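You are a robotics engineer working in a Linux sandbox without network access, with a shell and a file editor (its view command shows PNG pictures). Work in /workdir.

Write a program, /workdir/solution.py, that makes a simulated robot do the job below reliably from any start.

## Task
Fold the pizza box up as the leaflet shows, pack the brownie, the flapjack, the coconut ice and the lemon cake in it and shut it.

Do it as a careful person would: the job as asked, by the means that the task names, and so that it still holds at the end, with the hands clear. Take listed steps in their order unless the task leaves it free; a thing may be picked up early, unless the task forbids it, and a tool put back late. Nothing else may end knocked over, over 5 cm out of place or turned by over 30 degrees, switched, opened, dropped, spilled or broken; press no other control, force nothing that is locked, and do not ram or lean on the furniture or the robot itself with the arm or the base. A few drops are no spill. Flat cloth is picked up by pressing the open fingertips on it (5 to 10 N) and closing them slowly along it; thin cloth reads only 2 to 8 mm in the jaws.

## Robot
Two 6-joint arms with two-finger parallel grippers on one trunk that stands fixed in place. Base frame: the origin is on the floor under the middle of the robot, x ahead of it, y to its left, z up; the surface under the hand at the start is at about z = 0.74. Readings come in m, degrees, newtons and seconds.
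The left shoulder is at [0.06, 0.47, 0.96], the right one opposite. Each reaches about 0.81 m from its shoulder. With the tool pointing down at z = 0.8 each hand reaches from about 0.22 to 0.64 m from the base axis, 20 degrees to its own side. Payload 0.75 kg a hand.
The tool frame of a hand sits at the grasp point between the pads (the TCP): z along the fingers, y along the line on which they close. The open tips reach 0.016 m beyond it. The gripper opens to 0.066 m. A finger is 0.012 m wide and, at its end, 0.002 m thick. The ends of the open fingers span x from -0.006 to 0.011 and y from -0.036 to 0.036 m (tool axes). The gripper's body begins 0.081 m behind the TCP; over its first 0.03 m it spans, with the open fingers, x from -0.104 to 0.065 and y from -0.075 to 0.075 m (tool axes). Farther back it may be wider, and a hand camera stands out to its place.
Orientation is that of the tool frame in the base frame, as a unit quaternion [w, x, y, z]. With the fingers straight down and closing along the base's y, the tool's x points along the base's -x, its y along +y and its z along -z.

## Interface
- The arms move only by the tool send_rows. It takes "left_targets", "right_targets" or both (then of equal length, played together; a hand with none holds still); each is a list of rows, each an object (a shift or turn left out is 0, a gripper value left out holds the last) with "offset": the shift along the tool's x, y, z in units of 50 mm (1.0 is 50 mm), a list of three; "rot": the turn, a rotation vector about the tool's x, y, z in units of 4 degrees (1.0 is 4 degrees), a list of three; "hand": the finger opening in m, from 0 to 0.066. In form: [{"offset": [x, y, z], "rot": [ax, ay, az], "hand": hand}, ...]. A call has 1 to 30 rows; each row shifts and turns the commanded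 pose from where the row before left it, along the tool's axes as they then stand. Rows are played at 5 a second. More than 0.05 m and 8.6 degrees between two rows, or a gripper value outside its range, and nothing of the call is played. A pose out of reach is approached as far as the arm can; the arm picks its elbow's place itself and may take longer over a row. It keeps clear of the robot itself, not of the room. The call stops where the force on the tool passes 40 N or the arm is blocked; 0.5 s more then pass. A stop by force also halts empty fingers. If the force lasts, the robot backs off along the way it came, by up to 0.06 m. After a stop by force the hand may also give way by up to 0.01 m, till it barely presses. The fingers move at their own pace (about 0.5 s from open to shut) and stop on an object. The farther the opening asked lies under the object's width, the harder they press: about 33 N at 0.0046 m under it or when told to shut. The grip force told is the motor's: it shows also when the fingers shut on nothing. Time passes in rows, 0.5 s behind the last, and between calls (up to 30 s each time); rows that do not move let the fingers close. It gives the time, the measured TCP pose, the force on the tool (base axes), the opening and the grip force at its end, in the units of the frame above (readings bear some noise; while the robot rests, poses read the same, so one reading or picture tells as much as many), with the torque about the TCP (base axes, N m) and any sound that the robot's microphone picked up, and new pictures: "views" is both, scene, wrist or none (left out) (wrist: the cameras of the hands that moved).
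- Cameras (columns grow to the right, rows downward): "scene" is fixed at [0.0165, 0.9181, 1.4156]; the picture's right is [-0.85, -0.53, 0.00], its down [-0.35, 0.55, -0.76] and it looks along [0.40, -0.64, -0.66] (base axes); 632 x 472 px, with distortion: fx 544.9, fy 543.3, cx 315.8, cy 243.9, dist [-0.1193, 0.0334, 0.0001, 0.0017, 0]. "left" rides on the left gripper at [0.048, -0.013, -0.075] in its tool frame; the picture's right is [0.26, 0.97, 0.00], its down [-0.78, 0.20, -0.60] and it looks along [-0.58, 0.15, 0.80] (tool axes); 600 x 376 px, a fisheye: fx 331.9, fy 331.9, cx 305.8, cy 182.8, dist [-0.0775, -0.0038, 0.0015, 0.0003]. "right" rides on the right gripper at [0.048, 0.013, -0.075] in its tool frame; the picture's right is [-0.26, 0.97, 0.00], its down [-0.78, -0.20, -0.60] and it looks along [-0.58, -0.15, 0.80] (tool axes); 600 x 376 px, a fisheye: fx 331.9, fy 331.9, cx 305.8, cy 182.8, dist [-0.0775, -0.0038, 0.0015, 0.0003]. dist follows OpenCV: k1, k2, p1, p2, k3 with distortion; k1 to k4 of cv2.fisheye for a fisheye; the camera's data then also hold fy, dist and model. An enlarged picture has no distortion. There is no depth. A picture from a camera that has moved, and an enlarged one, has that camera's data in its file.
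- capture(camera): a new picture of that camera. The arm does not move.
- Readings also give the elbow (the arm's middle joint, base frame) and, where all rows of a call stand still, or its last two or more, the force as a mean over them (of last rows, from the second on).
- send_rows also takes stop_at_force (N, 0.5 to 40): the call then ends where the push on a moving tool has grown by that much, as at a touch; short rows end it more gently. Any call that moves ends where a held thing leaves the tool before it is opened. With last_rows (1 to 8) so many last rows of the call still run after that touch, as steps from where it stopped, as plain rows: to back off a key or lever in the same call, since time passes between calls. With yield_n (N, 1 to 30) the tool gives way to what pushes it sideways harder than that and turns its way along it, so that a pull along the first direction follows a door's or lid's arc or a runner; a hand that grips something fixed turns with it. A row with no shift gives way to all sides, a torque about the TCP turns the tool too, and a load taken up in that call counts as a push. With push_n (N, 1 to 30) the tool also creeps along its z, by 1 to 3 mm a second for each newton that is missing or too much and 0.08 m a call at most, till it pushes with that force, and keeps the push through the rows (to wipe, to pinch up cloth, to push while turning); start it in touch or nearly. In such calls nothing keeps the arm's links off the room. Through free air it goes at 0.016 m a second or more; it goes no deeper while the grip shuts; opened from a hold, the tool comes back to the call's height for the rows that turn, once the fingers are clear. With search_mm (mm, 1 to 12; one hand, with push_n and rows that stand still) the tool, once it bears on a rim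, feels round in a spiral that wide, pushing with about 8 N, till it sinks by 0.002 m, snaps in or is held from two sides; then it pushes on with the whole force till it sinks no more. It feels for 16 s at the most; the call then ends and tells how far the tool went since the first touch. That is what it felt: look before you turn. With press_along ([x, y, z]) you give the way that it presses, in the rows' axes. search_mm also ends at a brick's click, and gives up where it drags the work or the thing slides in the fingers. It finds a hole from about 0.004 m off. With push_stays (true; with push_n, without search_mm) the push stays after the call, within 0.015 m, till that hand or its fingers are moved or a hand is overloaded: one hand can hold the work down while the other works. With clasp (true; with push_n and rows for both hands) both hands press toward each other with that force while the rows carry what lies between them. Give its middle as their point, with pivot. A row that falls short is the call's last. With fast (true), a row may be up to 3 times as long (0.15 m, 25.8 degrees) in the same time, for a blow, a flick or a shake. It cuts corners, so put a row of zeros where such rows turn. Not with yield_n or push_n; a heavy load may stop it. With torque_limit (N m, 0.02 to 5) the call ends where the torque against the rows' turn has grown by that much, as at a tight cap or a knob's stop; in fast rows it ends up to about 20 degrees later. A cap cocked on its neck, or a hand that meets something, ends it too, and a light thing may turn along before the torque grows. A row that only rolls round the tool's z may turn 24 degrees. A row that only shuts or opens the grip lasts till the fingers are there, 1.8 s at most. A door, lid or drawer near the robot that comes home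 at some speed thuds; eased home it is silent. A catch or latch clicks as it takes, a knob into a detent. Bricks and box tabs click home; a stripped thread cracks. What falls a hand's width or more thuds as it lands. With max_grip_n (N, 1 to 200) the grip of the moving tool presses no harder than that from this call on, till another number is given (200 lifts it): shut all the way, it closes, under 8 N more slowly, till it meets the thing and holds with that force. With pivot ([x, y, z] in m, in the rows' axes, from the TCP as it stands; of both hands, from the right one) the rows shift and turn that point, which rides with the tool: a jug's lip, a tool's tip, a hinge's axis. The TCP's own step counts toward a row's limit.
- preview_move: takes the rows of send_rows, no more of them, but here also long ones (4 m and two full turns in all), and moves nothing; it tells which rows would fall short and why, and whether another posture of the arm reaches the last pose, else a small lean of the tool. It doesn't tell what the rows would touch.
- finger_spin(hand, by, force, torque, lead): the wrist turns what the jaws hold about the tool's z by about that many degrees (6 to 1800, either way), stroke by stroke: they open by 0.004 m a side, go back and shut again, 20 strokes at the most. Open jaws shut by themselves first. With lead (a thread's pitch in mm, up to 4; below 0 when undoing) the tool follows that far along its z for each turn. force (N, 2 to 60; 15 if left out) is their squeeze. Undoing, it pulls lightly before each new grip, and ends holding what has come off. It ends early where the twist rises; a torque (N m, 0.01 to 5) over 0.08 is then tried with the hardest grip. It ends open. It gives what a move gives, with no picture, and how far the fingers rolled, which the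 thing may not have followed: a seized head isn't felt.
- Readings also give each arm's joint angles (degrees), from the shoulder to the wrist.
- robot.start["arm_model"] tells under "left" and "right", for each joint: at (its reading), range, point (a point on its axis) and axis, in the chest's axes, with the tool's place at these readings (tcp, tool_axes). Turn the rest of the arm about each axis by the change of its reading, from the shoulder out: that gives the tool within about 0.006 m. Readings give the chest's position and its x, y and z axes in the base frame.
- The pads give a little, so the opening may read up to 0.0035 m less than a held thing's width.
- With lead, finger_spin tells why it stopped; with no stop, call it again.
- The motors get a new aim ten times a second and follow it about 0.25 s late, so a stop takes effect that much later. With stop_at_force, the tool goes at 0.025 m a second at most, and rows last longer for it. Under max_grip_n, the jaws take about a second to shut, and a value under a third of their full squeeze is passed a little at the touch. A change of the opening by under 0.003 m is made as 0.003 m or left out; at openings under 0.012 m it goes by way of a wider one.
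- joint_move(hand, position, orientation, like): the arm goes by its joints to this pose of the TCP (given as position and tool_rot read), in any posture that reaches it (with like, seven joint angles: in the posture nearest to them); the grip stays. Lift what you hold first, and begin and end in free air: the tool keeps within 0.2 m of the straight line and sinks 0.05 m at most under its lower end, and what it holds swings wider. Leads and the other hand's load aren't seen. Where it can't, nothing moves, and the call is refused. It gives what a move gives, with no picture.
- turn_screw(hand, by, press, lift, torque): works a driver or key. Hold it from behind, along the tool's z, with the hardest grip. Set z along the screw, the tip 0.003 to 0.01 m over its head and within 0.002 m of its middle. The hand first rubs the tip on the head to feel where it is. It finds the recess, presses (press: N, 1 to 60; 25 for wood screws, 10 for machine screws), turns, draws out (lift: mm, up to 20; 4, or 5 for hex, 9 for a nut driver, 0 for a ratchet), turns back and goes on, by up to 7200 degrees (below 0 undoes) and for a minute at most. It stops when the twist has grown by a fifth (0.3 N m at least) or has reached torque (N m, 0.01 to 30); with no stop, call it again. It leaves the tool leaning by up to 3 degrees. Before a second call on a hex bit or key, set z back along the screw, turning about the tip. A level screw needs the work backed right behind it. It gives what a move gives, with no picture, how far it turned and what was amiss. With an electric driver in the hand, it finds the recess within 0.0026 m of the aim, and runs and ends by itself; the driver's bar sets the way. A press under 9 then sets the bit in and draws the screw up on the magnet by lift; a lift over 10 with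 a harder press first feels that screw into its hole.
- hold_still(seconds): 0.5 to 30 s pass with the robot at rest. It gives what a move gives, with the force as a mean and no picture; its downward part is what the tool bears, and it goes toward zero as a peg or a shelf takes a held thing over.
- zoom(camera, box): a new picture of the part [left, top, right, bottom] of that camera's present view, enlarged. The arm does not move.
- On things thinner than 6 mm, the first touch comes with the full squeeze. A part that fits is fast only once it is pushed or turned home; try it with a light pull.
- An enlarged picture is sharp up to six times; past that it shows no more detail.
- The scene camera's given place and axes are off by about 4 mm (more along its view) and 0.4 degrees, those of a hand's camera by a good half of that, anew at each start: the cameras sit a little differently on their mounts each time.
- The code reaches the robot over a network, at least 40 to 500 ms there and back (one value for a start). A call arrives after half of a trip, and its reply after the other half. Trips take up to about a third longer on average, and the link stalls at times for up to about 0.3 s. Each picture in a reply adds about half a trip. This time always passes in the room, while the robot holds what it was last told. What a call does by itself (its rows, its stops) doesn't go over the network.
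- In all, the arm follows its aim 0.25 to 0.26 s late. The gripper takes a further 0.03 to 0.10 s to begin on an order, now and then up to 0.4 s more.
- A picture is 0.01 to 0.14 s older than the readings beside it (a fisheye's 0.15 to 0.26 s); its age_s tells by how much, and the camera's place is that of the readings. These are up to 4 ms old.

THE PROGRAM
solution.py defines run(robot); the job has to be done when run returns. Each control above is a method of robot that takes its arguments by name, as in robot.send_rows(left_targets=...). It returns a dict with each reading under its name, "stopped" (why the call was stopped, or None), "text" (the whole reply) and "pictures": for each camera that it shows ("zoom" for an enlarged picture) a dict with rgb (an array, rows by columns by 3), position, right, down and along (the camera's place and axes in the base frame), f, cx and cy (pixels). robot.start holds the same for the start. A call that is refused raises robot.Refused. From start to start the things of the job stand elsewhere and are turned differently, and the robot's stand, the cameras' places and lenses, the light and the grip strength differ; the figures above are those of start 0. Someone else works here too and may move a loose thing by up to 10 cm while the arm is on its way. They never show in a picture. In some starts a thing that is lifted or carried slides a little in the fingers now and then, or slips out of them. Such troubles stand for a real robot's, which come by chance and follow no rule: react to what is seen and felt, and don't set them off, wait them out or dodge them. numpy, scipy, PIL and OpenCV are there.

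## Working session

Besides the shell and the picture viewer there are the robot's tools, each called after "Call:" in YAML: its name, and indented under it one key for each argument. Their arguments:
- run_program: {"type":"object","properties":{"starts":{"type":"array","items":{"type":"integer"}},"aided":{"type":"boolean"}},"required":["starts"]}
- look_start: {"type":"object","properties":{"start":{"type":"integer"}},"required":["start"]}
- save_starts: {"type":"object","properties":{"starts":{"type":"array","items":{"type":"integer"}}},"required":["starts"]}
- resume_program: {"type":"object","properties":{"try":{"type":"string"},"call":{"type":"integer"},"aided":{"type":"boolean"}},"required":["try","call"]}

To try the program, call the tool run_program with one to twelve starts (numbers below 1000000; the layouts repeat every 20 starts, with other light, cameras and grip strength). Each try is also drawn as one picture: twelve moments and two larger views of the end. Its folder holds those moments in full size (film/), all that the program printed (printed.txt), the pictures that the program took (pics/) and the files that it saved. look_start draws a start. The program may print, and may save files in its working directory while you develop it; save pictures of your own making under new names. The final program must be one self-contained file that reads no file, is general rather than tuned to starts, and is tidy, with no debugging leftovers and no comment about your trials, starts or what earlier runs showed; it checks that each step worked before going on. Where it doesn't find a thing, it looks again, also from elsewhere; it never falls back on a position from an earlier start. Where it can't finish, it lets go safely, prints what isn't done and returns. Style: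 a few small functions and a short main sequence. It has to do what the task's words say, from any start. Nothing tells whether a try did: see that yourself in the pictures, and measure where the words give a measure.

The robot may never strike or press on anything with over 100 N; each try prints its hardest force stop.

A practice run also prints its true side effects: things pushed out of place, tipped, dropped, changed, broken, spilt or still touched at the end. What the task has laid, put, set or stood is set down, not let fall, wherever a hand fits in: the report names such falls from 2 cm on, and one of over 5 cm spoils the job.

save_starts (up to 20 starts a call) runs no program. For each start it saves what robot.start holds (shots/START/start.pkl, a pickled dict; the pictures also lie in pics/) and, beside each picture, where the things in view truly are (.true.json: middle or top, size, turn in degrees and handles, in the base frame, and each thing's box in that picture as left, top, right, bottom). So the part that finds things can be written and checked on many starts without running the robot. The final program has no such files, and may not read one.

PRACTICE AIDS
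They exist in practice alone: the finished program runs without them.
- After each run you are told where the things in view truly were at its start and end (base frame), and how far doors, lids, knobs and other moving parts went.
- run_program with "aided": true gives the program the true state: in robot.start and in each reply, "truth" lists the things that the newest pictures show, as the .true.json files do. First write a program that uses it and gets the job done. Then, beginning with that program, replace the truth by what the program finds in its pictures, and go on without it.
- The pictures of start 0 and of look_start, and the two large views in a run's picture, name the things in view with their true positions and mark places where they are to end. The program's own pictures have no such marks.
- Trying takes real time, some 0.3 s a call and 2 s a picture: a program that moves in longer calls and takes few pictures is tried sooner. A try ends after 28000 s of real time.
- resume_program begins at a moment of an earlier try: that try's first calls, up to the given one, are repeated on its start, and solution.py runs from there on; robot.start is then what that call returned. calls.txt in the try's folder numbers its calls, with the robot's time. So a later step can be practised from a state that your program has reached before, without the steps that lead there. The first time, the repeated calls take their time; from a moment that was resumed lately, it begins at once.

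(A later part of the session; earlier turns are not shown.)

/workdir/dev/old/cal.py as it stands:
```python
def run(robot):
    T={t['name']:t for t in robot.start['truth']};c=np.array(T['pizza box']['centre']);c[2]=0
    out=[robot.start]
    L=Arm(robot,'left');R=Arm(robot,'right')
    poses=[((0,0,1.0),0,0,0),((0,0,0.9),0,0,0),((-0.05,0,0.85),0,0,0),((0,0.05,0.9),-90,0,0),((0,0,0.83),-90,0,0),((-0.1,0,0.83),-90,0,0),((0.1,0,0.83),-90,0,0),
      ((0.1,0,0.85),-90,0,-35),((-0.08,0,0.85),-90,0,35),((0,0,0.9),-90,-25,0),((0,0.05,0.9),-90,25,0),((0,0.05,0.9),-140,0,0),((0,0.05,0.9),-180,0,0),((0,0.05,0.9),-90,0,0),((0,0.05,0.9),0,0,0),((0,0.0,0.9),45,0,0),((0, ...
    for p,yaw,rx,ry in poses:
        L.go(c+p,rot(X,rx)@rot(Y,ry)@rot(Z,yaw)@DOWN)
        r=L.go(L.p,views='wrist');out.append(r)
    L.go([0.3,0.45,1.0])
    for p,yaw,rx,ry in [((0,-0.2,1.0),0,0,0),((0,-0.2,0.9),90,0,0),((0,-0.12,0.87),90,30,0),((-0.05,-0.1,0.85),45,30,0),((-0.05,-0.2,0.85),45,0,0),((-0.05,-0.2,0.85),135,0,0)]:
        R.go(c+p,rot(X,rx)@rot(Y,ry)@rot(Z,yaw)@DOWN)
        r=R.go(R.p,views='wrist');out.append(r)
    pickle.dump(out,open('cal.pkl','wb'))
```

```bash
cd /workdir && cat dev/arm.py dev/see.py
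```

```text
"""Fold the pizza box, pack the four cakes and shut it.

Lengths are in mm and angles in degrees. The world frame is the base frame with z = 0 on the table.
The box frame has its origin in the middle of the box's floor, v toward the lid and u across.
"""
import re
from contextlib import suppress

import cv2
import numpy as np
from scipy import ndimage
from scipy.optimize import least_squares
from scipy.spatial.transform import Rotation

X, Y, Z = np.eye(3)
TABLE = 740.0
DOWN = np.diag([-1.0, 1.0, -1.0])
OPEN = 66.0


class Trouble(Exception):
    """A step that cannot be done."""


class Stopped(Trouble):
    """A move that was cut short."""


def rot(axis, degrees=1.0):
    return Rotation.from_rotvec(np.multiply.outer(degrees, axis), degrees=True).as_matrix()


def rotvec(R):
    return Rotation.from_matrix(R).as_rotvec(degrees=True)


def sin(degrees):
    return np.sin(np.radians(degrees))


def cos(degrees):
    return np.cos(np.radians(degrees))


def atan(y, x):
    return np.degrees(np.arctan2(y, x))


def norm(v):
    return np.linalg.norm(v, axis=-1)


def vec(*values):
    return np.array(values, float)


# ------------------------------------------------------------------ arms
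UPPER, FORE, WRIST = np.hypot(60, 300), 300.0, 199.7
TIP = vec(2.5, 0, 16)
FLANGE = np.array([[0, 0, 1], [0, 1, 0], [-1, 0, 0.0]])
LIMITS = np.array([[-175, 175], [-102, 68], [24, 176], [-172, 172], [8, 124], [-172, 172.0]])
NEUTRAL = vec(0, 0, 90, 0, 60, 0)
STIFFNESS = vec(43, 265, 227, 10, 60, 10)
SAG = vec(0, 2.3, 2.0, 5, 4, 0)


def tool(yaw, lean=0, toward=0):
    """Fingers down, turned by `yaw`, with the wrist leaning toward the compass direction `toward`."""
    return rot(vec(-sin(toward), cos(toward), 0), lean) @ rot(Z, yaw) @ DOWN


def shoulder(side):
    return vec(60, 470 * side, 960 - TABLE)


def kinematics(side, q):
    """The point between the fingertips, the tool's axes, and each joint's axis and place."""
    p, R, joints = shoulder(side), np.eye(3), []
    links = (0 * X, vec(60, 0, 300), 0 * X, FORE * X, 0 * X, WRIST * X + FLANGE @ TIP)
    for axis, angle, link in zip((-side * Z, Y, Y, -side * X, Y, -side * X), q - vec(0, 0, 90, 0, 0, 0), links):
        joints.append((R @ axis, p))
        R = R @ rot(axis, angle)
        p = p + R @ link
    return p, R @ FLANGE, np.array(joints)


def posture(side, p, R, near=NEUTRAL):
    """The joint angles that put the fingertips at p with axes R, with the wrist's rolls nearest to `near`."""
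    w = p - R @ (TIP + WRIST * Z) - shoulder(side)
    d = np.minimum(norm(w), UPPER + FORE - 1e-3)
    heading, rise = atan(w[..., 1], w[..., 0]), atan(w[..., 2], norm(w[..., :2]))
    a = np.degrees(np.arccos((UPPER ** 2 + d ** 2 - FORE ** 2) / (2 * UPPER * d)))
    b = np.degrees(np.arccos((FORE ** 2 + d ** 2 - UPPER ** 2) / (2 * FORE * d)))
    M = (rot(Y, rise - b) @ rot(Z, -heading) @ R @ FLANGE.T).T
    q = np.stack([-side * heading, 90 - rise - a - atan(60, 300), a + b + atan(60, 300), -side * atan(M[0, 1], -M[0, 2]),
                  atan(np.hypot(M[0, 1], M[0, 2]), M[0, 0]), -side * atan(M[1, 0], M[2, 0])], -1)
    return near + (q - near + 180) % 360 - 180


def slack(q):
    """Degrees left to the nearest joint limit or to a straight wrist."""
    return np.minimum(q - LIMITS[:, 0], LIMITS[:, 1] - q).min(-1)


def hull(gap):
    """The outermost points of a hand, from its fingertips' middle in tool axes."""
    half = [(26, gap / 2 + 26, -71), (-30, gap / 2 + 26, -71), (16, 75, -88), (-20, 75, -88), (16, 75, -114),
            (-20, 75, -114), (63, 28, -86), (63, 28, -110), (-110, 22, -105), (-114, 22, -150), (0, 35, -216)]
    return np.array(half + [(x, -y, z) for x, y, z in half])


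def push(force, lever=0 * X):
    """The load of a force (N) that the hand is to exert at `lever` from the fingertips' middle."""
    return np.r_[force, np.cross(lever, force) / 1000]


FREE = push(0 * X)


class Hand:
    """One arm, commanded in true poses: joint offsets, sag, friction and softness are allowed for.

    A waypoint is (fingertips' middle, tool axes, opening, load), with the load as `push` gives it."""

    def __init__(self, robot, name):
        self.robot, self.name, self.side = robot, name, 1 if name == 'left' else -1
        self.offsets, self.mount_error, self.opening, self.parked, self.height = np.zeros(6), np.zeros(6), OPEN, False, 110
        self.read(robot.start)
        picture, (p, R, _) = robot.start['pictures'][name], kinematics(self.side, self.q)
        axes = np.transpose([picture['right'], picture['down'], picture['along']])
        self.mount = (R.T @ (1000 * np.array(picture['position']) - TABLE * Z - p),
                      R.T @ Rotation.from_matrix(axes).as_matrix())
        self.sync()

    def read(self, reply):
        get = lambda key: np.array(reply[f'{self.name}_{key}'])
        R = Rotation.from_quat(get('tool_rot'), scalar_first=True).as_matrix()
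        self.q = posture(self.side, 1000 * get('position') - TABLE * Z + R @ TIP, R, np.delete(get('joint angles'), 2))
        self.reply, self.force, self.moment = reply, get('ft_force'), get('moment')
        self.gap, self.squeeze = 1000 * get('opening'), get('gripper_force')

    def sync(self):
        """Command the pose that the arm is in, so that the rows have a known pose to count from."""
        self.aim, self.target, self.load, self.lead, self.trim = self.q, self.q, FREE, np.zeros(6), np.zeros(6)
        self.sent = self.q + self.give(self.q, FREE)[0]
        p, R, _ = kinematics(self.side, self.sent)
        try:
            self.read(self.robot.joint_move(
                hand=self.name, position=list((p - R @ TIP + TABLE * Z) / 1000), like=list(np.insert(self.sent, 2, 0)),
                orientation=list(Rotation.from_matrix(R).as_quat(scalar_first=True))))
        except self.robot.Refused:
            self.sent = self.q

    def give(self, q, load):
        """How far each joint must be commanded past q to bear the arm and the load, and the play of its friction."""
        p, R, joints = kinematics(self.side, q)
        tip, mass = (np.cross(joints[:, 0], point - joints[:, 1]) / 1000 for point in (p, p - 116 * R[:, 2]))
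        bend = np.degrees(np.c_[tip, joints[:, 0]] @ load / STIFFNESS)
        return SAG * mass[:, 2] + bend, vec(0.23, 1.58 * abs(mass[1, 2]), 0.45, 0.17, 0.13, 0.3)

    def pose(self):
        return kinematics(self.side, self.q + self.offsets)[:2]

    def goal(self):
        return kinematics(self.side, self.aim + self.offsets)[:2]

    def camera(self, q, offsets, mount_error):
        p, R, _ = kinematics(self.side, q + offsets)
        return p + R @ (self.mount[0] + mount_error[:3]), R @ rot(mount_error[3:]) @ self.mount[1]

    def rows(self, q, opening, load):
        """One row to the joint angles q, or two where one would be too long."""
        give, play = self.give(q, load)
        self.lead = np.clip(self.lead + 7 * (q + self.trim - self.target), -play, play)
        self.target = q + self.trim
        p0, R0, _ = kinematics(self.side, self.sent)
        self.aim, self.load, self.sent = q, load, q + give + self.trim + self.lead
        p1, R1, _ = kinematics(self.side, self.sent)
        shift, turn = R0.T @ (p1 - R1 @ TIP - p0 + R0 @ TIP), rotvec(R0.T @ R1)
        n = int(max(norm(shift) / 49, norm(turn) / 8.5)) + 1
        grip = {} if opening is None else {'hand': float(np.clip(opening, 0, OPEN)) / 1000}
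        self.opening = self.opening if opening is None else opening
        return [{'offset': list(shift @ rot(turn, i / n) / 50 / n), 'rot': list(turn / 4 / n), **grip} for i in range(n)]

    def steps(self, waypoints, step):
        """Joint angles, opening and load for each row along straight lines through the waypoints."""
        q, p0, R0, g0, f0 = self.aim + self.offsets, *self.goal(), self.opening, self.load
        for p, R, g, f in waypoints:
            r, t = rotvec(R @ R0.T), 0
            dt = full = 1 / np.ceil(max(norm(p - p0) / step, norm(r) / 7.6, 0.1))
            while t < 1 - 1e-6:
                s = min(1, t + dt)
                then = posture(self.side, p0 + s * (p - p0), rot(r, s) @ R0, q)
                if slack(then - self.offsets) < min(0, slack(q - self.offsets) - 0.5):
                    raise Stopped(f'the {self.name} arm cannot reach far enough')
                if abs(then - q).max() > 16:
                    dt /= 2
                    continue
                q, t, dt = then, s, min(full, 2 * dt)
                yield q - self.offsets, None if g is None else g0 + s * (g - g0), f0 + s * (f - f0)
            p0, R0, g0, f0 = p, R, g0 if g is None else g, f

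    def play(self, steps, **options):
        """Play the steps, going on after a slip in the fingers; tells whether there was none."""
        steps, self.parked = list(steps), False
        rows = [(i, row) for i, step in enumerate(steps) for row in self.rows(*step)]
        for first in range(0, len(rows), 30):
            owners, targets = zip(*rows[first:first + 30])
            self.read(self.robot.send_rows(**{self.name + '_targets': list(targets)}, **options))
            slip = re.search(r'row (\d+).*held thing left', self.reply['stopped'] or '')
            if self.reply['stopped'] or 'out of reach' in self.reply['text']:
                self.sync()
                if not slip:
                    raise Stopped(f'the {self.name} arm was held up')
                self.play(steps[owners[int(slip[1]) - 1]:], **options)
                return False
        return True

    def move(self, *waypoints, step=35, **options):
        return self.play(self.steps(waypoints, step), **options)

    def go(self, p, R=None, opening=None, load=FREE, **options):
        return self.move((p, self.goal()[1] if R is None else R, opening, load), **options)

    def grip(self, opening, newtons):
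        return self.play([(self.aim, opening, self.load)], max_grip_n=newtons)

    def travel(self, p, R, opening=None, height=None):
        """Go up, swing across above the work by the joints, and go down to p."""
        (here, attitude), height = self.goal(), height or self.height
        steps = list(self.steps([(vec(*here[:2], height), attitude, None, FREE)], 40)) if here[2] < height - 5 else []
        start = steps[-1][0] if steps else self.aim
        end = posture(self.side, vec(*p[:2], max(height, p[2])), R) - self.offsets
        if slack(end) < 0:
            raise Stopped(f'the {self.name} arm cannot reach far enough')
        way = [kinematics(self.side, start + t * (end - start)) for t in np.linspace(0, 1, 11)]
        pace = max(max(norm(a[0] - b[0]) / 42, norm(rotvec(a[1].T @ b[1])) / 7.8) for a, b in zip(way, way[1:]))
        n = int(max(10 * pace, abs(end - start).max() / 16)) + 1
        self.trim = np.zeros(6)
        self.play(steps + [(start + t * (end - start), opening, FREE) for t in np.arange(1, n + 1) / n])
        if p[2] < height:
            self.go(p, R)

    def park(self):
        if not self.parked:
            self.travel(vec(280, 410 * self.side, 240 + 30 * self.side), tool(0), OPEN, max(140, self.height, self.goal()[0][2]))
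            self.parked = True

    def retreat(self):
        """Ease the grip, and draw back and up out of whatever the hand was doing."""
        p, R = self.pose()
        if p[2] < 110:
            with suppress(Stopped):
                self.go(p, R)
                self.grip(min(OPEN, self.gap + 14), 200)
            with suppress(Stopped):
                self.move(*[(p - 15 * R[:, 2] + z * Z, R, None, FREE) for z in (0, 115 - p[2])])

    def settle(self, tolerance=2):
        """Correct what is left between the hand and its goal."""
        for _ in range(3):
            (p, _), (goal, R) = self.pose(), self.goal()
            if norm(goal - p) < tolerance:
                return
            self.trim = self.trim + posture(self.side, goal + 0.7 * (goal - p), R, self.aim) - self.offsets - self.aim
            self.play([(self.aim, None, self.load)])

    def look(self):
        self.play([(self.aim, None, self.load)])
        return View(self.robot.capture(camera=self.name)['pictures'][self.name], self)


# ------------------------------------------------------------------ the box as hinged panels
def mirrored(half):
    return half + [(-u, v) for u, v in half[::-1]]


def make_panels():
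    """name: (parent, middle of its crease, direction from the crease outward, outline), all as laid flat."""
    panels = {
        'floor': (None, (0, 0), 0, mirrored([(86.5, -91.6), (86.5, 91.6)])),
        'front': ('floor', (0, -91.6), -90, mirrored([(88.5, -142.6), (88.5, -91.6)])),
        'top': ('front', (0, -142.6), -90, mirrored([(84.5, -149.3), (84.5, -142.6)])),
        'inner': ('top', (0, -149.3), -90, mirrored([(31, -198), (32, -201), (64, -201), (65, -198), (82, -198),
                                                     (84.5, -149.3)])),
        'back': ('floor', (0, 91.6), 90, mirrored([(87, 91.6), (87, 143)])),
        'lid': ('back', (0, 143), 90, mirrored([(81.6, 143), (81.6, 316)])),
        'flap': ('lid', (0, 316), 90, mirrored([(78, 316), (66.5, 358.5)]))}
    wing = [(81.6, 150), (91, 151.5), (99, 156), (108, 166), (117, 179), (126, 196), (126, 293), (81.6, 309.5)]
    ear = [(90, 88.3), (136.5, 88.3), (136.5, 127), (126, 147.5), (90, 147.5)]
    for name, s in (('near', -1), ('far', 1)):
        outline = [(86.5 * s, -88.3), (138 * s, -88.3), (138 * s, 88.3), (86.5 * s, 88.3)]
        panels[f'{name} side'] = ('floor', (86.5 * s, 0), 90 - 90 * s, outline)
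        panels[f'{name} wing'] = ('lid', (81.6 * s, 245), 90 - 90 * s, [(u * s, v) for u, v in wing])
        for end, e in (('front', -1), ('back', 1)):
            panels[f'{name} {end} ear'] = (f'{name} side', (113 * s, 88.3 * e), 90 * e, [(u * s, v * e) for u, v in ear])
    return panels


def edge_points(outline):
    """Points along an outline in the card's middle plane, with their outward normals."""
    corners = np.c_[outline, np.full(len(outline), 1.5)]
    sense = np.sign(cv2.contourArea(np.float32(outline), True))
    found = [(a + (b - a) * s / norm(b - a), sense * np.cross(b - a, Z) / norm(b - a))
             for a, b in zip(corners, np.roll(corners, -1, 0)) for s in np.arange(3, norm(b - a) - 2, 4)]
    return np.array(found).transpose(1, 0, 2)


PANELS = make_panels()
NAMES = list(PANELS)
EDGES = [edge_points(outline) for *_, outline in PANELS.values()]
EDGE_OWNER = np.concatenate([np.full(edge.shape[1], i) for i, edge in enumerate(EDGES)])
EDGE_POINT, EDGE_NORMAL = np.concatenate(EDGES, 1)


class Box:
    """Where the box lies (x, y, yaw), how far each of its creases is folded, and how sure that is."""

    def __init__(self, place, folds=None):
        self.place, self.folds, self.doubts = np.array(place, float), dict(folds or dict.fromkeys(NAMES, 0.0)), {}

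    def expect(self, name, fold, doubt):
        self.folds[name], self.doubts[name] = fold, doubt

    def axes(self):
        return rot(Z, self.place[2])

    def at(self, u, v, z=0):
        return vec(*self.place[:2], 0) + self.axes() @ vec(u, v, z)

    def frames(self):
        """For each panel, the turn and shift that take it from the flat blank into the world."""
        frames = {None: (self.axes(), self.at(0, 0))}
        for name, (parent, crease, outward, _) in PANELS.items():
            (R, t), pivot = frames[parent], vec(*crease, 1.5)
            fold = rot(vec(sin(outward), -cos(outward), 0), self.folds[name])
            frames[name] = R @ fold, t + R @ (pivot - fold @ pivot)
        return [np.array([frames[name][k] for name in NAMES]) for k in (0, 1)]

    def point(self, name, u, v, z=1.5):
        """Where the point (u, v, z) of the flat blank now is, on the named panel."""
        R, t = (part[NAMES.index(name)] for part in self.frames())
        return R @ vec(u, v, z) + t

    def top(self):
        return self.edges(Z)[0][:, 2].max()

    def edges(self, eye, which=slice(None)):
        """Edge points as they show from `eye`, their outward normals and the directions they run in."""
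        R, t = (part[EDGE_OWNER[which]] for part in self.frames())
        p, out = np.einsum('nij,nj->ni', R, EDGE_POINT[which]) + t, np.einsum('nij,nj->ni', R, EDGE_NORMAL[which])
        face = R[:, :, 2] * np.sign(np.sum(R[:, :, 2] * (eye - p), 1))[:, None]
        return p + 1.5 * face * (np.sum(out * (eye - p), 1) < 0)[:, None], out, np.cross(face, out)

    def covers(self, eye, points):
        """Whether the rays from `eye` through the points meet the box."""
        hit = np.zeros(len(points), bool)
        for (*_, outline), R, t in zip(PANELS.values(), *self.frames()):
            o, d = (eye - t) @ R, (points - eye) @ R
            s = (1.5 - o[2]) / (d[:, 2] + 1e-9)
            corners = cv2.convexHull(np.float32(outline))[:, 0]
            a, b = np.roll(corners, -1, 0) - corners, (o + s[:, None] * d)[:, None, :2] - corners
            hit |= (s > 0) & np.all(a[:, 0] * b[..., 1] > a[:, 1] * b[..., 0], 1)
        return hit

    def outline(self, eye):
        """The edge points on the box's silhouette from `eye`, and unit steps from them away from the box."""
        p, out, along = self.edges(eye)
        away = np.cross(along, p - eye)
        away *= (np.sign(np.sum(away * out, 1)) / norm(away))[:, None]
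        which = np.flatnonzero(~self.covers(eye, p + 3 * away) & ~self.covers(eye, p + 7 * away))
        return which, p[which], away[which]


# ------------------------------------------------------------------ seeing the box
class View:
    """A hand camera's picture. `warmth` is positive on card, negative on the table and near 0 elsewhere."""

    def __init__(self, picture, hand):
        self.picture, self.hand, self.q = picture, hand, hand.q.copy()
        self.place_camera()
        self.rgb = cv2.GaussianBlur(np.float32(picture['rgb']), (0, 0), 0.7)
        self.contrast = self.rgb[..., 0] - self.rgb[..., 2]
        self.warmth = self.contrast / (self.rgb.sum(2) + 60)
        self.kind = np.float32(self.warmth > 0.085) - np.float32(self.warmth < -0.04)

    def place_camera(self):
        self.eye, self.axes = self.hand.camera(self.q, self.hand.offsets, self.hand.mount_error)

    def project(self, points, nudge=np.zeros(6)):
        """Pixels of world points; `nudge` shifts and turns the camera about the hand's fingertips."""
        pivot = self.eye + self.axes @ vec(0, 30, 100)
        d = ((points - pivot - nudge[:3]) @ rot(nudge[3:]) + pivot - self.eye) @ self.axes
        r, c = norm(d[..., :2]) + 1e-9, self.picture
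        t = np.minimum(np.arctan2(r, d[..., 2]), 1.5)
        t = t * np.polyval([*c['dist'][3::-1], 1], t * t) / r
        return d[..., :2] * t[..., None] * (c['f'], c['fy']) + (c['cx'], c['cy'])

    def sample(self, image, pixels, order=1):
        return ndimage.map_coordinates(image, [pixels[..., 1], pixels[..., 0]], order=order)

    def agreement(self, box):
        """How many points of the box's silhouette have card just inside and table just outside, and how many have not."""
        _, p, away = box.outline(self.eye)
        inside, outside = (self.sample(self.kind, self.project(p + s * away), 0) for s in (-3, 3))
        return np.sum((inside > 0) & (outside < 0)), np.sum((inside < 0) | (outside > 0))

    def score(self, box):
        return np.subtract(*self.agreement(box))

    def search(self, box, reach, spin):
        """The box at the best of a grid of places around its own."""
        _, p, away = box.outline(self.eye)
        steps = np.arange(-reach, reach + 1, 10.0)
        shifts = np.stack(np.meshgrid(steps, steps, [0]), -1).reshape(-1, 1, 3)
        centre, best = box.at(0, 0), (-np.inf, 0)
        for turn in np.arange(-spin, spin + 1, 3.0):
            inside, outside = (self.sample(self.kind, self.project(
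                (p[::4] + s * away[::4] - centre) @ rot(Z, turn).T + centre + shifts), 0) for s in (-9, 9))
            scores = np.sum((inside > 0) & (outside < 0), 1) - 0.5 * np.sum((inside < 0) | (outside > 0), 1)
            if scores.max() > best[0]:
                best = scores.max(), vec(*shifts[scores.argmax(), 0, :2], turn)
        return Box(box.place + best[1], box.folds)

    def edge_offsets(self, pixels, normals, reach):
        """Distances along the normals to the nearest change from card to table (NaN where there is none)."""
        steps = np.arange(-reach - 3, reach + 3.1, 0.5)
        line = pixels[:, None] + steps[:, None] * normals[:, None]
        contrast, kind = self.sample(self.contrast, line), self.sample(self.kind, line, 0)
        slope = contrast[:, 4:-8] - contrast[:, 8:-4]
        strength = np.where((kind[:, :-12] > 0) & (kind[:, 12:] < 0), slope, 0) * (1 - 0.3 * abs(steps[6:-6]) / reach)
        rows, best = np.arange(len(pixels)), np.clip(strength.argmax(1), 1, slope.shape[1] - 2)
        before, at, after = (slope[rows, best + k] for k in (-1, 0, 1))
        fine = np.clip(0.5 * (before - after) / np.minimum(before - 2 * at + after, -1e-3), -1, 1)
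        return np.where(strength[rows, best] > 10, steps[6:-6][best] + 0.5 * fine, np.nan)

    def fit(self, box, place_sd, camera_sd, fold_sd):
        """Fit the box's place, its folds and the camera to the silhouette.

        Returns the fitted box, the camera's nudge, the covariance and the number of edge points that agree."""
        names = list(fold_sd)
        sd = np.r_[np.repeat(place_sd, (2, 1)), np.repeat(camera_sd, 3), [fold_sd[name] for name in names]]
        x = np.zeros(len(sd))
        model = lambda x: Box(box.place + x[:3], {**box.folds, **{n: box.folds[n] + d for n, d in zip(names, x[9:])}})
        for reach in (30, 20, 12, 7, 4, 3):
            which, p, away = model(x).outline(self.eye)
            pixels = self.project(p, x[3:9])
            normals = self.project(p + away, x[3:9]) - pixels
            normals /= norm(normals)[:, None] + 1e-9
            offsets = self.edge_offsets(pixels, normals, reach)
            which, pixels, normals, offsets = (a[np.isfinite(offsets)] for a in (which, pixels, normals, offsets))
            J = np.transpose([np.sum((self.project(model(y).edges(self.eye, which)[0], y[3:9]) - pixels) * normals, 1)
                              for y in x + 1e-4 * np.eye(len(x))]) / 1e-4
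            step, scale = np.zeros(len(x)), max(0.6, reach / 6)
            for _ in range(10):
                weight = 0.3 / (scale ** 2 + (offsets - J @ step) ** 2)
                information = J.T @ (J * weight[:, None]) + np.diag(sd ** -2.0)
                step = np.linalg.solve(information, J.T @ (weight * offsets) - x / sd ** 2)
            x = x + step
        return model(x), x[3:9], np.linalg.inv(information), np.sum(abs(offsets - J @ step) < 1.2)

    def refold(self, box, name, doubt):
        """The box with one fold at the angle, near its own, that matches the picture best."""
        trials = [(Box(box.place, {**box.folds, name: box.folds[name] + change}), change)
                  for change in np.arange(-3 * doubt, 3 * doubt + 1, 4) if box.folds[name] + change > -2]
        return max(trials, key=lambda trial: self.score(trial[0]) - (trial[1] / doubt) ** 2)[0]

    def follow(self, box, reach=60, spin=12):
        """Bring the box's place and folds up to date, if the picture shows it well; tells whether it does."""
        fits = []
        for seen in (box, self.search(box, reach, spin)):
            seen = self.fit(seen, (8, 3), (0.5, 0.15), {})[0]
            for name in (name for name, doubt in box.doubts.items() if doubt > 8):
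                seen = self.refold(seen, name, box.doubts[name])
            fits.append(self.fit(seen, (8, 3), (0.5, 0.15), box.doubts))
        seen, _, covariance, _ = fits[int(self.score(fits[1][0]) > self.score(fits[0][0]) + 6)]
        agreeing, against = self.agreement(seen)
        if agreeing < 30 or against > 0.2 * agreeing:
            return False
        box.place, box.folds = seen.place, seen.folds
        box.doubts = dict(zip(box.doubts, np.maximum(3.5, np.sqrt(np.diag(covariance)[9:]))))
        return True
```

```bash
cd /workdir && cat dev/cal.py dev/room.py
```

```text
# ------------------------------------------------------------------ calibration
# Viewpoints: x and y from the box's middle, z, then yaw, lean and the direction of the lean.
SURVEY = {'left': [(-100, 110, 170, 0, 0, 0), (-40, 220, 130, -90, 0, 0), (-10, 320, 150, -120, 20, 90),
                   (-50, 100, 120, -90, 35, 0), (20, 100, 120, -90, 35, 180), (-50, 0, 130, 0, 30, 90),
                   (-50, 40, 130, 90, 10, 90), (-50, 200, 140, 90, 30, 90), (-80, 260, 140, 0, 25, -90)],
          'right': [(-80, -250, 200, 60, 10, -110), (-40, -260, 130, 90, 0, 0), (-80, -170, 130, 0, 30, -90),
                    (-50, -150, 130, -90, 40, -110), (0, -220, 150, 130, 20, 180), (-120, -220, 140, 45, 20, 0)]}
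LEAFLET_SLOPE = 0.36


def look_from(hand, box, p, R):
    """Look from p or near it: within reach, and no farther out than the blank shows the table to be clear."""
    points = p + hull(OPEN) @ R.T
    p[0] = max(240, p[0] - max(0, np.max(points[:, 0] - LEAFLET_SLOPE * points[:, 2]) - max(450, box.place[0] + 100)))
    while slack(posture(hand.side, p, R)) < 6 and abs(p[1]) < 470:
        p[1] += 20 * hand.side
    hand.travel(p, R, OPEN)
    return hand.look()


def sighting(view, box):
    """The camera's pose in the box frame, measured in one picture of the flat blank, with its covariance."""
    _, nudge, covariance, support = view.fit(box, (0.01, 0.01), (20, 5), {})
    pivot, R = view.eye + view.axes @ vec(0, 30, 100) + nudge[:3], rot(nudge[3:]) @ view.axes
    noise = covariance[3:9, 3:9] + np.diag(np.repeat([0.9, 0.2], 3) ** 2)
    B = box.axes()
    return view, (pivot - box.at(0, 0)) @ B, B.T @ R, np.linalg.inv(np.linalg.cholesky(noise)), support


def adjust(hands, box, sightings):
    """Find the joint offsets, camera mounts and box place that explain the sightings; returns their misfits."""
    def misfits(x):
        B, errors = rot(Z, x[2]), []
        for view, pivot, R, whiten, _ in sightings:
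            eye, axes = view.hand.camera(view.q, *x[3:].reshape(2, 2, 6)[hands.index(view.hand)])
            shift = B @ pivot + vec(*x[:2], 0) - eye - axes @ vec(0, 30, 100)
            errors.append(whiten @ np.r_[shift, rotvec(B @ R @ axes.T)])
        return np.reshape(errors, (-1, 6))

    sd = np.tile(np.repeat([2.5, 2.5, 0.3], (6, 3, 3)), 2)
    x = np.r_[box.place, np.ravel([(hand.offsets, hand.mount_error) for hand in hands])]
    x = least_squares(lambda x: np.r_[misfits(x).ravel(), x[3:] / sd], x, loss='soft_l1', f_scale=2, ftol=1e-4).x
    box.place = x[:3]
    for hand, (offsets, mount_error) in zip(hands, x[3:].reshape(2, 2, 6)):
        hand.offsets, hand.mount_error = offsets, mount_error
    return norm(misfits(x))


def calibrate(hands):
    """Find the flat blank and use it as a target for both arms and their cameras; returns it and the pictures."""
    for y in (240, 140, 340):
        for hand in hands:
            hand.offsets, hand.mount_error = np.zeros(6), np.zeros(6)
        hands[0].travel(vec(270, y, 260), tool(0), OPEN)
        views, sightings = [hands[0].look()], []
        box = views[0].search(Box((350, 200, 0)), 200, 45)
        for hand in hands:
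            for x, y, z, *attitude in SURVEY[hand.name]:
                views.append(look_from(hand, box, box.at(0, 0) + (x, y, z), tool(*attitude)))
                best = max((sighting(views[-1], seen) for seen in (box, views[-1].search(box, 50, 9))), key=lambda s: s[-1])
                sightings += [best] * int(best[-1] > 40)
                misfits = adjust(hands, box, sightings)
            hand.park()
        if np.sum(misfits < 6) >= 13:
            return box, views
    raise Trouble('the flat box is not to be seen clearly')


# ------------------------------------------------------------------ finding room
CELL = 5.0
XS, YS = np.arange(60, 860, CELL), np.arange(-520, 920, CELL)
CELLS = np.stack(np.meshgrid(XS, YS, [0.0], indexing='ij'), -1)[:, :, 0]
PLACES = np.mgrid[240:481:10, 20:441:14, -32:33:8].reshape(3, -1).T.astype(float)
HANDY_PLACE = vec(370, 160, 0)
ENOUGH, AMPLE = 7, 20


class Table:
    """Where the slab lies, and how far the table is clear at each y, from its near edge to the things at the back."""

    def __init__(self, views, box, cakes):
        bare = box.covers(box.at(0, 0, 1e5), CELLS.reshape(-1, 3)).reshape(CELLS.shape[:2])
        for view in views:
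            bare |= (view.sample(view.warmth, view.project(CELLS), 0) < -0.09) & (norm(CELLS - view.eye) < 3 * view.eye[2])
        bare = ndimage.binary_closing(bare, iterations=2)
        slab = ~bare & (np.min([norm(CELLS[..., :2] - cake[:2]) for cake in cakes], 0) < 90)
        run = np.zeros(bare.shape)
        for i in range(len(XS)):
            run[i] = (run[i - 1] + CELL) * (bare[i] | slab[i])
        rows = run.max(0) > 200
        near, far = (np.interp(YS, YS[rows], (XS[run.argmax(0)] - k * (run.max(0) - CELL))[rows]) for k in (1, 0))
        self.near, self.far = ndimage.median_filter(near, 21), ndimage.minimum_filter1d(far, 5)
        self.slab = CELL * (ndimage.distance_transform_edt(~slab) - ndimage.distance_transform_edt(slab))

    def clearance(self, points):
        """How far the points are from the leaflet and the other things at the back, and from the slab."""
        x, y, z = points[..., 0], points[..., 1], points[..., 2]
        slab = ndimage.map_coordinates(self.slab, [(x - XS[0]) / CELL, (y - YS[0]) / CELL], order=1, mode='nearest')
        return np.minimum(np.interp(y, YS, self.far) + LEAFLET_SLOPE * z - x, np.maximum(slab, z - 30))

    def bearing(self, points):
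        """How far the points lie inside the table's near edge."""
        return points[..., 0] - np.interp(points[..., 1], YS, self.near)


def off_platform(points):
    """How far the points are from the platform that the arms stand on."""
    return np.maximum(points[..., 0] - 175, np.maximum(points[..., 2] - 100, 20 - points[..., 2]))


class Bench:
    """The two hands, the box, the cakes and the table, as far as they are known."""

    def __init__(self, robot):
        self.robot, self.left, self.right = robot, Hand(robot, 'left'), Hand(robot, 'right')
        self.box = self.cakes = self.table = None

    def moved(self, points, places):
        """Where the points would be if they went with the box to each of the places."""
        turns = rot(Z, places[:, 2] - self.box.place[2])
        return (points - self.box.at(0, 0)) @ turns.transpose(0, 2, 1) + (places * (1, 1, 0))[:, None]

    def box_room(self, places):
        points = self.moved(self.box.edges(Z)[0][::5], places)
        corners = self.moved(np.array([self.box.at(-86.5, v) for v in (-90, 90)]), places)
        return np.minimum(np.minimum(self.table.clearance(points), off_platform(points) + 10).min(1),
                          self.table.bearing(corners).min(1)) + 5

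    def hand_room(self, hand, way, places):
        """The least room that the hand has along the way, in mm, with a degree of a joint's range as 1.5 mm."""
        q, room, turns = NEUTRAL, np.inf, rot(Z, places[:, 2] - self.box.place[2])
        for p, R, gap, _ in way:
            shape = np.r_[[0 * X, Y * gap / 2, -Y * gap / 2], hull(gap)]
            points = self.moved(p + shape @ R.T, places)
            q = posture(hand.side, points[:, 0], turns @ R, q)
            true, read = (kinematics(hand.side, posture(hand.side, p, R) - k * hand.offsets) for k in (0, 1))
            drift = read[0] - true[0] + shape @ (read[1] - true[1]).T
            room = np.minimum(room, np.min([
                1.5 * slack(q - hand.offsets), self.table.clearance(points[:, 3:]).min(1),
                off_platform(points[:, 3:] + drift[3:]).min(1), off_platform(points[:, 3:]).min(1) + 4,
                self.table.bearing(points[:, :3]).min(1) + 100 * (p[2] > 12)], 0))
        return room

    def rooms(self, options, places):
        """The room for each option, a list of (hand, way), at each place; the earlier options are preferred."""
        return np.array([np.minimum(AMPLE, np.min([self.hand_room(*part, places) for part in option], 0)) - 0.5 * i
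                         for i, option in enumerate(options.values())])

    def choose(self, options):
        return list(options)[self.rooms(options, self.box.place[None]).argmax()]

    def look_over(self, u, v, turn=-90):
        """Look at the box from above the point (u, v), or as near to there as the left hand can go."""
        self.right.park()
        self.left.height = max(110, self.box.top() + 35)
        p, R = self.box.at(u, v, max(125, self.left.height)), tool(self.box.place[2] + turn)
        spots = [p + t * (vec(310, 280, p[2] + 40) - p) for t in np.linspace(0, 1, 7)]
        self.left.travel(spots[self.choose({i: [(self.left, [(spot, R, OPEN, FREE)])] for i, spot in enumerate(spots)})], R, OPEN)
        return self.left.look().follow(self.box)

    def inspect(self, *viewpoint):
        """See how the box lies; if it is not where it was, search for it from higher up."""
        for y, yaw in ((0, 0), (100, -90), (-60, 40), (160, -30)):
            if self.look_over(*viewpoint):
                return
            self.left.travel(vec(290, max(160, self.box.place[1] + 70 + y), max(240, self.left.height)), tool(yaw), OPEN)
            self.box.doubts = {name: max(doubt, 10) for name, doubt in self.box.doubts.items()}
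            self.left.look().follow(self.box, 130, 45)
        raise Trouble('the box is not to be seen clearly')

    def handles(self):
        """The ways to take the box by a standing side."""
        box = self.box
        return {(name, turn): [(self.left, [(box.point(name, u, 0), tool(box.place[2] + turn), 34, FREE)])]
                for name, u in (('near side', -115), ('far side', 115)) for turn in (-90, 90) if box.folds[name] > 56}

    def carry(self, way, place):
        """Slide the box to a new place by the side that `way` leads to."""
        hand, box, (p, R, opening, _) = self.left, self.box, way[0]
        hand.travel(p + 50 * Z, R, opening)
        hand.go(p, R)
        hand.grip(0, 28)
        places = np.linspace(box.place, place, 5)[1:]
        hand.move(*[(point[0], rot(Z, yaw - box.place[2]) @ R, None, FREE)
                    for point, yaw in zip(self.moved(p[None], places), places[:, 2])], step=20)
        box.place = place.copy()
        hand.grip(22, 200)
        hand.go(hand.goal()[0] + 50 * Z)

    def arrange(self, options):
        """Slide the box to a better place if none of the options has room where it is; tells whether it was moved."""
        room = lambda places: np.minimum(self.rooms(options, places).max(0), self.box_room(places))
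        here, handles = self.box.place[None], self.handles()
        if room(here)[0] >= ENOUGH - 4 or not handles:
            return False
        path = [here + t * (PLACES - here) for t in (0.25, 0.5, 0.75, 1)]
        scrape = np.min([self.box_room(places) for places in path], 0) - min(ENOUGH, self.box_room(here)[0] - 3)
        reach = np.minimum(self.rooms(handles, here), np.min([self.rooms(handles, places) for places in path], 0))
        worth = room(PLACES) + 2 * np.minimum(0, np.minimum(scrape, reach.max(0) - 2))
        best = np.argmax(worth - 0.025 * norm((PLACES - HANDY_PLACE) * (1, 1, 4)))
        if worth[best] < room(here)[0] + 4:
            return False
        self.carry(list(handles.values())[reach[:, best].argmax()][0][1], PLACES[best])
        return True

    def prepare(self, options, *viewpoint):
        """Bring the box to where one of options() has room, and return the key of the option to use."""
        for _ in range(2):
            if not self.arrange(options()):
                break
            self.inspect(*viewpoint)
        return self.choose(options())

    def persist(self, what, done, step, tries):
        """Repeat a step till done() sees that it has worked; after a stop the hands draw back first."""
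        for tries_left in range(tries, -1, -1):
            try:
                if done():
                    return
                if tries_left:
                    step()
            except Stopped:
                self.right.retreat()
                self.left.retreat()
        raise Trouble(what)
```

```bash
cd /workdir && cat dev/ops.py
```

```text
# ------------------------------------------------------------------ creasing a panel with one hand
WIDTH = {'side': 51.5, 'wing': 44.4, 'flap': 42.5, 'inner': 55.4, 'front': 58.5}
LEEWAY = {'side': 55, 'wing': 30}


def springback(angle):
    """The angle at which a crease rests after it has been folded to `angle`."""
    return max(0, 0.58 * (angle - 12))


class Straddle:
    """A hand astride a crease: one fingertip, `inside` from it, pins the card while the other works the panel."""

    def __init__(self, hand, box, name, shift=0, twist=0):
        _, (u, v), outward, _ = PANELS['top' if name == 'inner' else name]
        self.hand, self.crease, self.out = hand, box.at(u, v + shift, 3), box.axes() @ vec(cos(outward), sin(outward), 0)
        self.upright, self.twist = tool(box.place[2] - (90 if outward % 180 == 0 else 0)), twist
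        self.width, self.rest = WIDTH[name.split()[-1]], max(0, box.folds[name])
        self.rolled, self.reached = name == 'front', self.rest
        self.detour = 10 * self.out * (self.rolled and self.rest < 15)
        self.inside = min(40, 62 - self.width * cos(self.rest) - 0.06 * self.rest)
        self.force, self.wanted, self.extra, self.lean, self.lag = 0 * Z, 18 * Z, Z - self.out, 0, 0

    def way(self):
        return [self.at(lean, gap) for lean, gap in ((-3, OPEN), (12, 60), (20, 58), (28, 54), (36, 46), (45, 20))]

    def at(self, lean, gap, opening=None, z=0):
        """The waypoint at a lean toward the card's middle. A sideways twist keeps the wrist from straightening."""
        twist, lean = self.twist * np.clip(lean - 16, 0, 18), lean + self.lag
        n = self.out * cos(lean) + Z * sin(lean)
        anchor = self.crease - self.inside * self.out + (z + 6 * abs(sin(twist))) * Z
        return (anchor + n * gap / 2, rot(n, twist) @ rot(np.cross(self.out, Z), lean) @ self.upright,
                gap if opening is None else opening, push(self.force, -n * gap / 2))

    def step(self, press, drag, lean, gap, opening, squeeze):
        """Go to a lean, pressing down and dragging inward, with corrections for how the last step ended."""
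        hand, (p, R) = self.hand, self.hand.pose()
        n = R[:, 1] * np.sign(R[:, 1] @ self.out)
        slid = (self.crease - p + n * hand.gap / 2) @ self.out - self.inside
        wanted = press * Z + max(0, min(drag, 0.36 * hand.force[2]) - 0.3 * max(0, slid - 4)) * self.out
        self.extra = np.clip(self.extra + (0.3, 0.3, 0.5) * (self.wanted - hand.force), (-7, -7, -8), (7, 7, 14))
        self.wanted, self.force = wanted, -wanted - self.extra
        self.lag = np.clip(self.lag + 0.5 * (self.lean - atan(n[2], n @ self.out)), -4, 4) * (lean > 5)
        self.lean = lean
        return hand.move(self.at(lean, gap, opening), step=8, max_grip_n=squeeze)

    def share(self):
        """The part of the press that the pinning fingertip bears."""
        hand = self.hand
        turning = 1000 * hand.moment @ np.cross(Z, self.out) + TIP[2] * hand.force @ self.out
        return 0.5 + turning / (hand.gap * max(hand.force[2], 5))

    def land(self):
        """Set both fingertips down, the outer one as low as it will go."""
        self.hand.travel(*self.at(0, OPEN, z=110)[:3])
        self.lean = -3.7 if self.rest < 4 else -2
        p, *rest = self.at(self.lean, OPEN, z=self.width * sin(self.rest) + 8)
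        self.hand.move(*[(p + self.detour + z * Z, *rest) for z in (55, 0) if self.detour.any()], (p, *rest))
        self.hand.settle(2.5)
        way, self.force = self.at(self.lean, OPEN), -14 * Z
        self.hand.move(way, self.at(self.lean, OPEN), step=15)
        while self.share() < 0.2 and self.lean < 0:
            self.step(20, 0, self.lean + 0.35, OPEN, OPEN, 6)

    def rise(self, lean):
        """The panel's angle less the hand's lean, while the panel's edge stays where it met the finger."""
        return np.degrees(np.arcsin(min(0.75, sin(self.rest) + self.inside / self.width * sin(lean))))

    def span(self, lean):
        return self.inside * cos(lean) + self.width * cos(self.rise(lean))

    def least(self, angle, lean):
        """The fingers' gap at which the panel stands at `angle`."""
        if angle - lean < 86:
            return self.inside * cos(lean) + self.width * cos(angle + 4 - lean)
        return self.inside * sin(angle) / sin(angle - lean)

    def angle(self):
        """How far the panel is folded, going by the fingers' gap."""
        angles = np.arange(self.lean, 175.0)
        return np.interp(-self.hand.gap, [-self.least(angle, self.lean) for angle in angles], angles)

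    def pinched(self, angle):
        """Lean over with the panel's edge between the fingers; tells whether the edge stayed with them."""
        hand, firm = self.hand, np.interp(self.rest + 5 * self.rolled, (3, 4, 9), (1, 0.5, 0))
        for lean in (self.lean + 0.7, 0, 2, 6, 10, 14, 19, 25, 31) if firm > 0.7 else (2, 8, 15, 22, 29, 36, 41, 45):
            hold = firm * np.interp(lean, (-3, 0, 2, 6, 19, 31), (0.1, 0.35, 0.75, 1, 1, 0.8))
            squeeze = 7.5 - lean / 10 + 11 * hold
            gap, least = hand.gap + self.span(lean) - self.span(self.lean), self.least(angle, lean) if lean > 9 else 0
            held = self.step(22 + 8.5 * firm, max(min(4, lean / 4), 12 * hold), lean,
                             max(least, gap - 0.5), max(least - 1, gap - 3 - squeeze / 4), squeeze)
            if not held or self.rise(lean) < 22 and hand.gap < gap - 2.5 - squeeze / 8 and lean > 2:
                return False
            self.reached = lean + self.rise(lean) + 2 if self.rise(lean) < 22 else self.angle()
            if self.reached > angle - 4:
                break
        return firm < 0.7

    def fold(self, angle):
        """Pinch the panel's edge, lean the hand and close it, till the panel is at `angle` or goes no farther."""
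        hand, least = self.hand, self.least(angle, 45)
        self.land()
        self.step(20, 0, self.lean, 62, 60, 6)
        hand.grip(54, 6)
        if not self.pinched(angle):
            return
        while self.reached < angle - 4 and self.rise(45) > 22:
            gap = hand.gap
            self.step(24, 4, 45, max(least, gap - 5), max(least - 2, gap - 7), 5 if gap > 0.75 * self.inside else 14)
            self.reached = self.angle()
            if hand.gap > gap - 1:
                return

    def leave(self):
        """Let the panel spring back while the card is still pinned, then lift off."""
        hand = self.hand
        self.force, self.lag = -14 * Z, 0
        hand.move(*[self.at(self.lean, hand.gap, hand.opening)] * 2)
        hand.move(self.at(self.lean, hand.gap + 3), self.at(self.lean / 2, OPEN), self.at(1, OPEN), step=12, max_grip_n=200)
        self.force = 0 * Z
        p, *rest = self.at(1, OPEN, z=4)
        hand.move((p, *rest), *[(p - 8 * self.rolled * self.out + z * Z, *rest) for z in (10, 100)])


def straddles(bench, name):
    leeway = LEEWAY.get(name.split()[-1], 0)
    return {(shift, twist): [(bench.left, Straddle(bench.left, bench.box, name, shift, twist).way())]
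            for shift in (0, -leeway, leeway) for twist in (0, 1, -1)}


def crease(bench, name, enough, angle, dwell=0):
    """Fold a panel over to `angle`, pass by pass, till it rests at `enough` degrees or more."""
    box, (_, (u, v), outward, _) = bench.box, PANELS[name]
    viewpoint = lambda out: (u + out * cos(outward), v + out * sin(outward), -90 * (outward % 180 == 0))

    def done():
        if 0 < box.folds[name] < 22:
            bench.look_over(*viewpoint(-110))
        bench.inspect(*viewpoint(10))
        return box.folds[name] >= enough

    def step():
        straddle = Straddle(bench.left, box, name, *bench.prepare(lambda: straddles(bench, name), *viewpoint(10)))
        with suppress(Stopped):
            straddle.fold(angle)
        rest = max(straddle.rest, springback(straddle.reached))
        box.expect(name, rest, 3 + 0.35 * (rest - straddle.rest))
        if dwell and straddle.reached > angle - 25:
            bench.robot.hold_still(seconds=dwell)
        straddle.leave()

    bench.persist(f'the {name} panel is not folded', done, step, 12)


def fold_sides(bench):
    room = lambda name: min(ENOUGH, bench.rooms(straddles(bench, name), bench.box.place[None]).max())
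    for name in sorted(('far side', 'near side'), key=room, reverse=True):
        crease(bench, name, 75, 139, 15)


# ------------------------------------------------------------------ the ears and the front
def pin_way(box, u, v, z):
    """The shut fingertips coming down on the box, their broad way across it."""
    return [(box.at(u, v, z + height), tool(box.place[2], 28, box.place[2] - 90), 0, FREE) for height in (45, 8, 1)]


def pin(hand, way, newtons):
    hand.travel(*way[0][:3])
    hand.move(way[1])
    hand.settle(2)
    hand.move(way[2], (*way[2][:3], push(-newtons * Z)))


def unpin(hand):
    p, R = hand.goal()
    hand.move((p, R, None, FREE), (p + 15 * Z, R, None, FREE), (p - 90 * R[:, 2], R, None, FREE))


def ear_way(box, name, folds, z=36):
    """One finger sweeps round an ear's crease, toward the other finger, which backs the side from outside."""
    su, sv = np.sign(PANELS[name][1])
    angles = (-25, 0, 25, 50, 75, 100, 125, 150, 175)
    inner = 86.5 - np.interp(folds, angles, (-24, -8, 10, 27, 38, 39, 30, 17, 4))
    outer = np.interp(folds, (-25, 0, 110, 150), (113, 108, 108, 91))
    along = 88.3 + np.interp(folds, angles, (42, 44, 43, 36, 23, 5, -13, -27, -35))
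    return [(box.at(su * (a + b) / 2, sv * v, z), tool(box.place[2] + 90), min(OPEN, b - a), FREE)
            for a, b, v in zip(inner, outer, along)]


def sweep_ear(hand, box, name, angle):
    hand.travel(*ear_way(box, name, [-25], 80)[0][:3])
    hand.move(*ear_way(box, name, [-25]))
    hand.move(*ear_way(box, name, np.linspace(-25, angle, 17)), step=8, max_grip_n=8)
    hand.robot.hold_still(seconds=3)
    hand.move(*ear_way(box, name, np.linspace(angle, 80, 6)), *ear_way(box, name, [80], 80), step=14, max_grip_n=200)
    box.expect(name, springback(angle), 6)


def fold_ears(bench, names, angle, u, v):
    """Sweep the ears in with the left hand while the right one pins the card at (u, v)."""
    box = bench.box
    ways = lambda: [(bench.right, pin_way(box, u, v, 3)), *[(bench.left, ear_way(box, name, (-25, 50, 110, 175))) for name in names]]

    def done():
        bench.inspect(0, v + 170)
        return min(box.folds[name] for name in names) > 65

    def step():
        bench.prepare(lambda: {0: ways()}, 0, v + 170)
        bench.left.travel(box.at(0, 130, 130), tool(box.place[2] + 90))
        pin(bench.right, pin_way(box, u, v, 3), 22)
        for name in names:
            sweep_ear(bench.left, box, name, angle)
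        unpin(bench.right)

    bench.persist('the ears are not folded in', done, step, 3)


def roll_point(box, inner, z, gap, press=0):
    """The left hand across the front wall, with the finger inside the box at v = `inner`."""
    return box.at(30, inner - gap / 2, z), tool(box.place[2], 11, box.place[2]), gap, push(-press * Z)


def roll_over(hand, box):
    """With the front wall half up, push the inner wall down over the ears and pinch the two walls together."""
    at = lambda *values: roll_point(box, *values)
    _, v, z = (box.point('inner', 0, -189) - box.at(0, 0)) @ box.axes()
    hand.travel(*at(v - 2, 108, 52)[:3])
    hand.move(at(v - 2, max(z, 64) + 8, 52), at(min(v + 8, -74), max(z, 66) - 6, 50), at(-74, 60, 48, 4), step=12)
    hand.move(at(-60, 54, 44, 10), at(-52, 53, 44, 14), step=6)
    for _ in range(4):
        hand.move(at(-56, 58, 42, 2), at(-58, 58, 40, 2), step=4)
        hand.move(at(-62, 44, 36, 5), at(-68, 36, 28, 10), step=5, max_grip_n=14)
        if hand.pose()[0][2] < 44:
            break
    hand.move(at(-76, 26, 19, 10), at(-82, 20, 11, 6), step=5, max_grip_n=14)
    hand.grip(0, 20)
    hand.move((*at(-83, 19, 10)[:2], None, push(-6 * Z)))
    hand.grip(0, 8)


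def press_way(box):
    """The right hand's shut fingertips coming down on the front wall's top."""
    R = tool(box.place[2] + 90, 22, box.place[2] + 175)
    return [(box.at(-58, -84, z) - back * R[:, 2], R, 0, FREE) for z, back in ((110, 40), (66, 0), (56, 0))]


def press_top(hand, box):
    """Press on the front wall's top, harder and harder, till both tabs have clicked into their slots."""
    hand.travel(*press_way(box)[0][:3])
    hand.look().follow(box, 0, 0)
    above, near, on = press_way(box)
    hand.move(near)
    hand.settle(1.5)
    clicks = 0
    with suppress(Stopped):
        for newtons in (8, 16, 22, 26, 30, 33, 36):
            hand.move((*on[:3], push(-newtons * Z)))
            clicks += hand.reply['text'].count('click')
            if clicks >= 2:
                break
    hand.move(near, above)
    return clicks >= 2


def lock_front(bench):
    box, left = bench.box, bench.left
    ways = lambda: [(bench.right, press_way(box)), (left, [roll_point(box, -90, 100, 52), roll_point(box, -82, 19, 11)])]

    def done():
        bench.inspect(0, -70)
        return box.folds['front'] > 82 and box.folds['top'] > 50

    def step():
        bench.prepare(lambda: {0: ways()}, 0, -70)
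        roll_over(left, box)
        for name, fold in {'front': 90, 'top': 79, 'inner': 100, 'near side': 89, 'far side': 89,
                           'near front ear': 90, 'far front ear': 90}.items():
            box.expect(name, fold, 3)
        if not press_top(bench.right, box):
            box.expect('front', 70, 15)
        left.grip(30, 200)
        left.go(box.at(30, -88, 115))

    bench.persist('the inner wall is not locked', done, step, 4)
```

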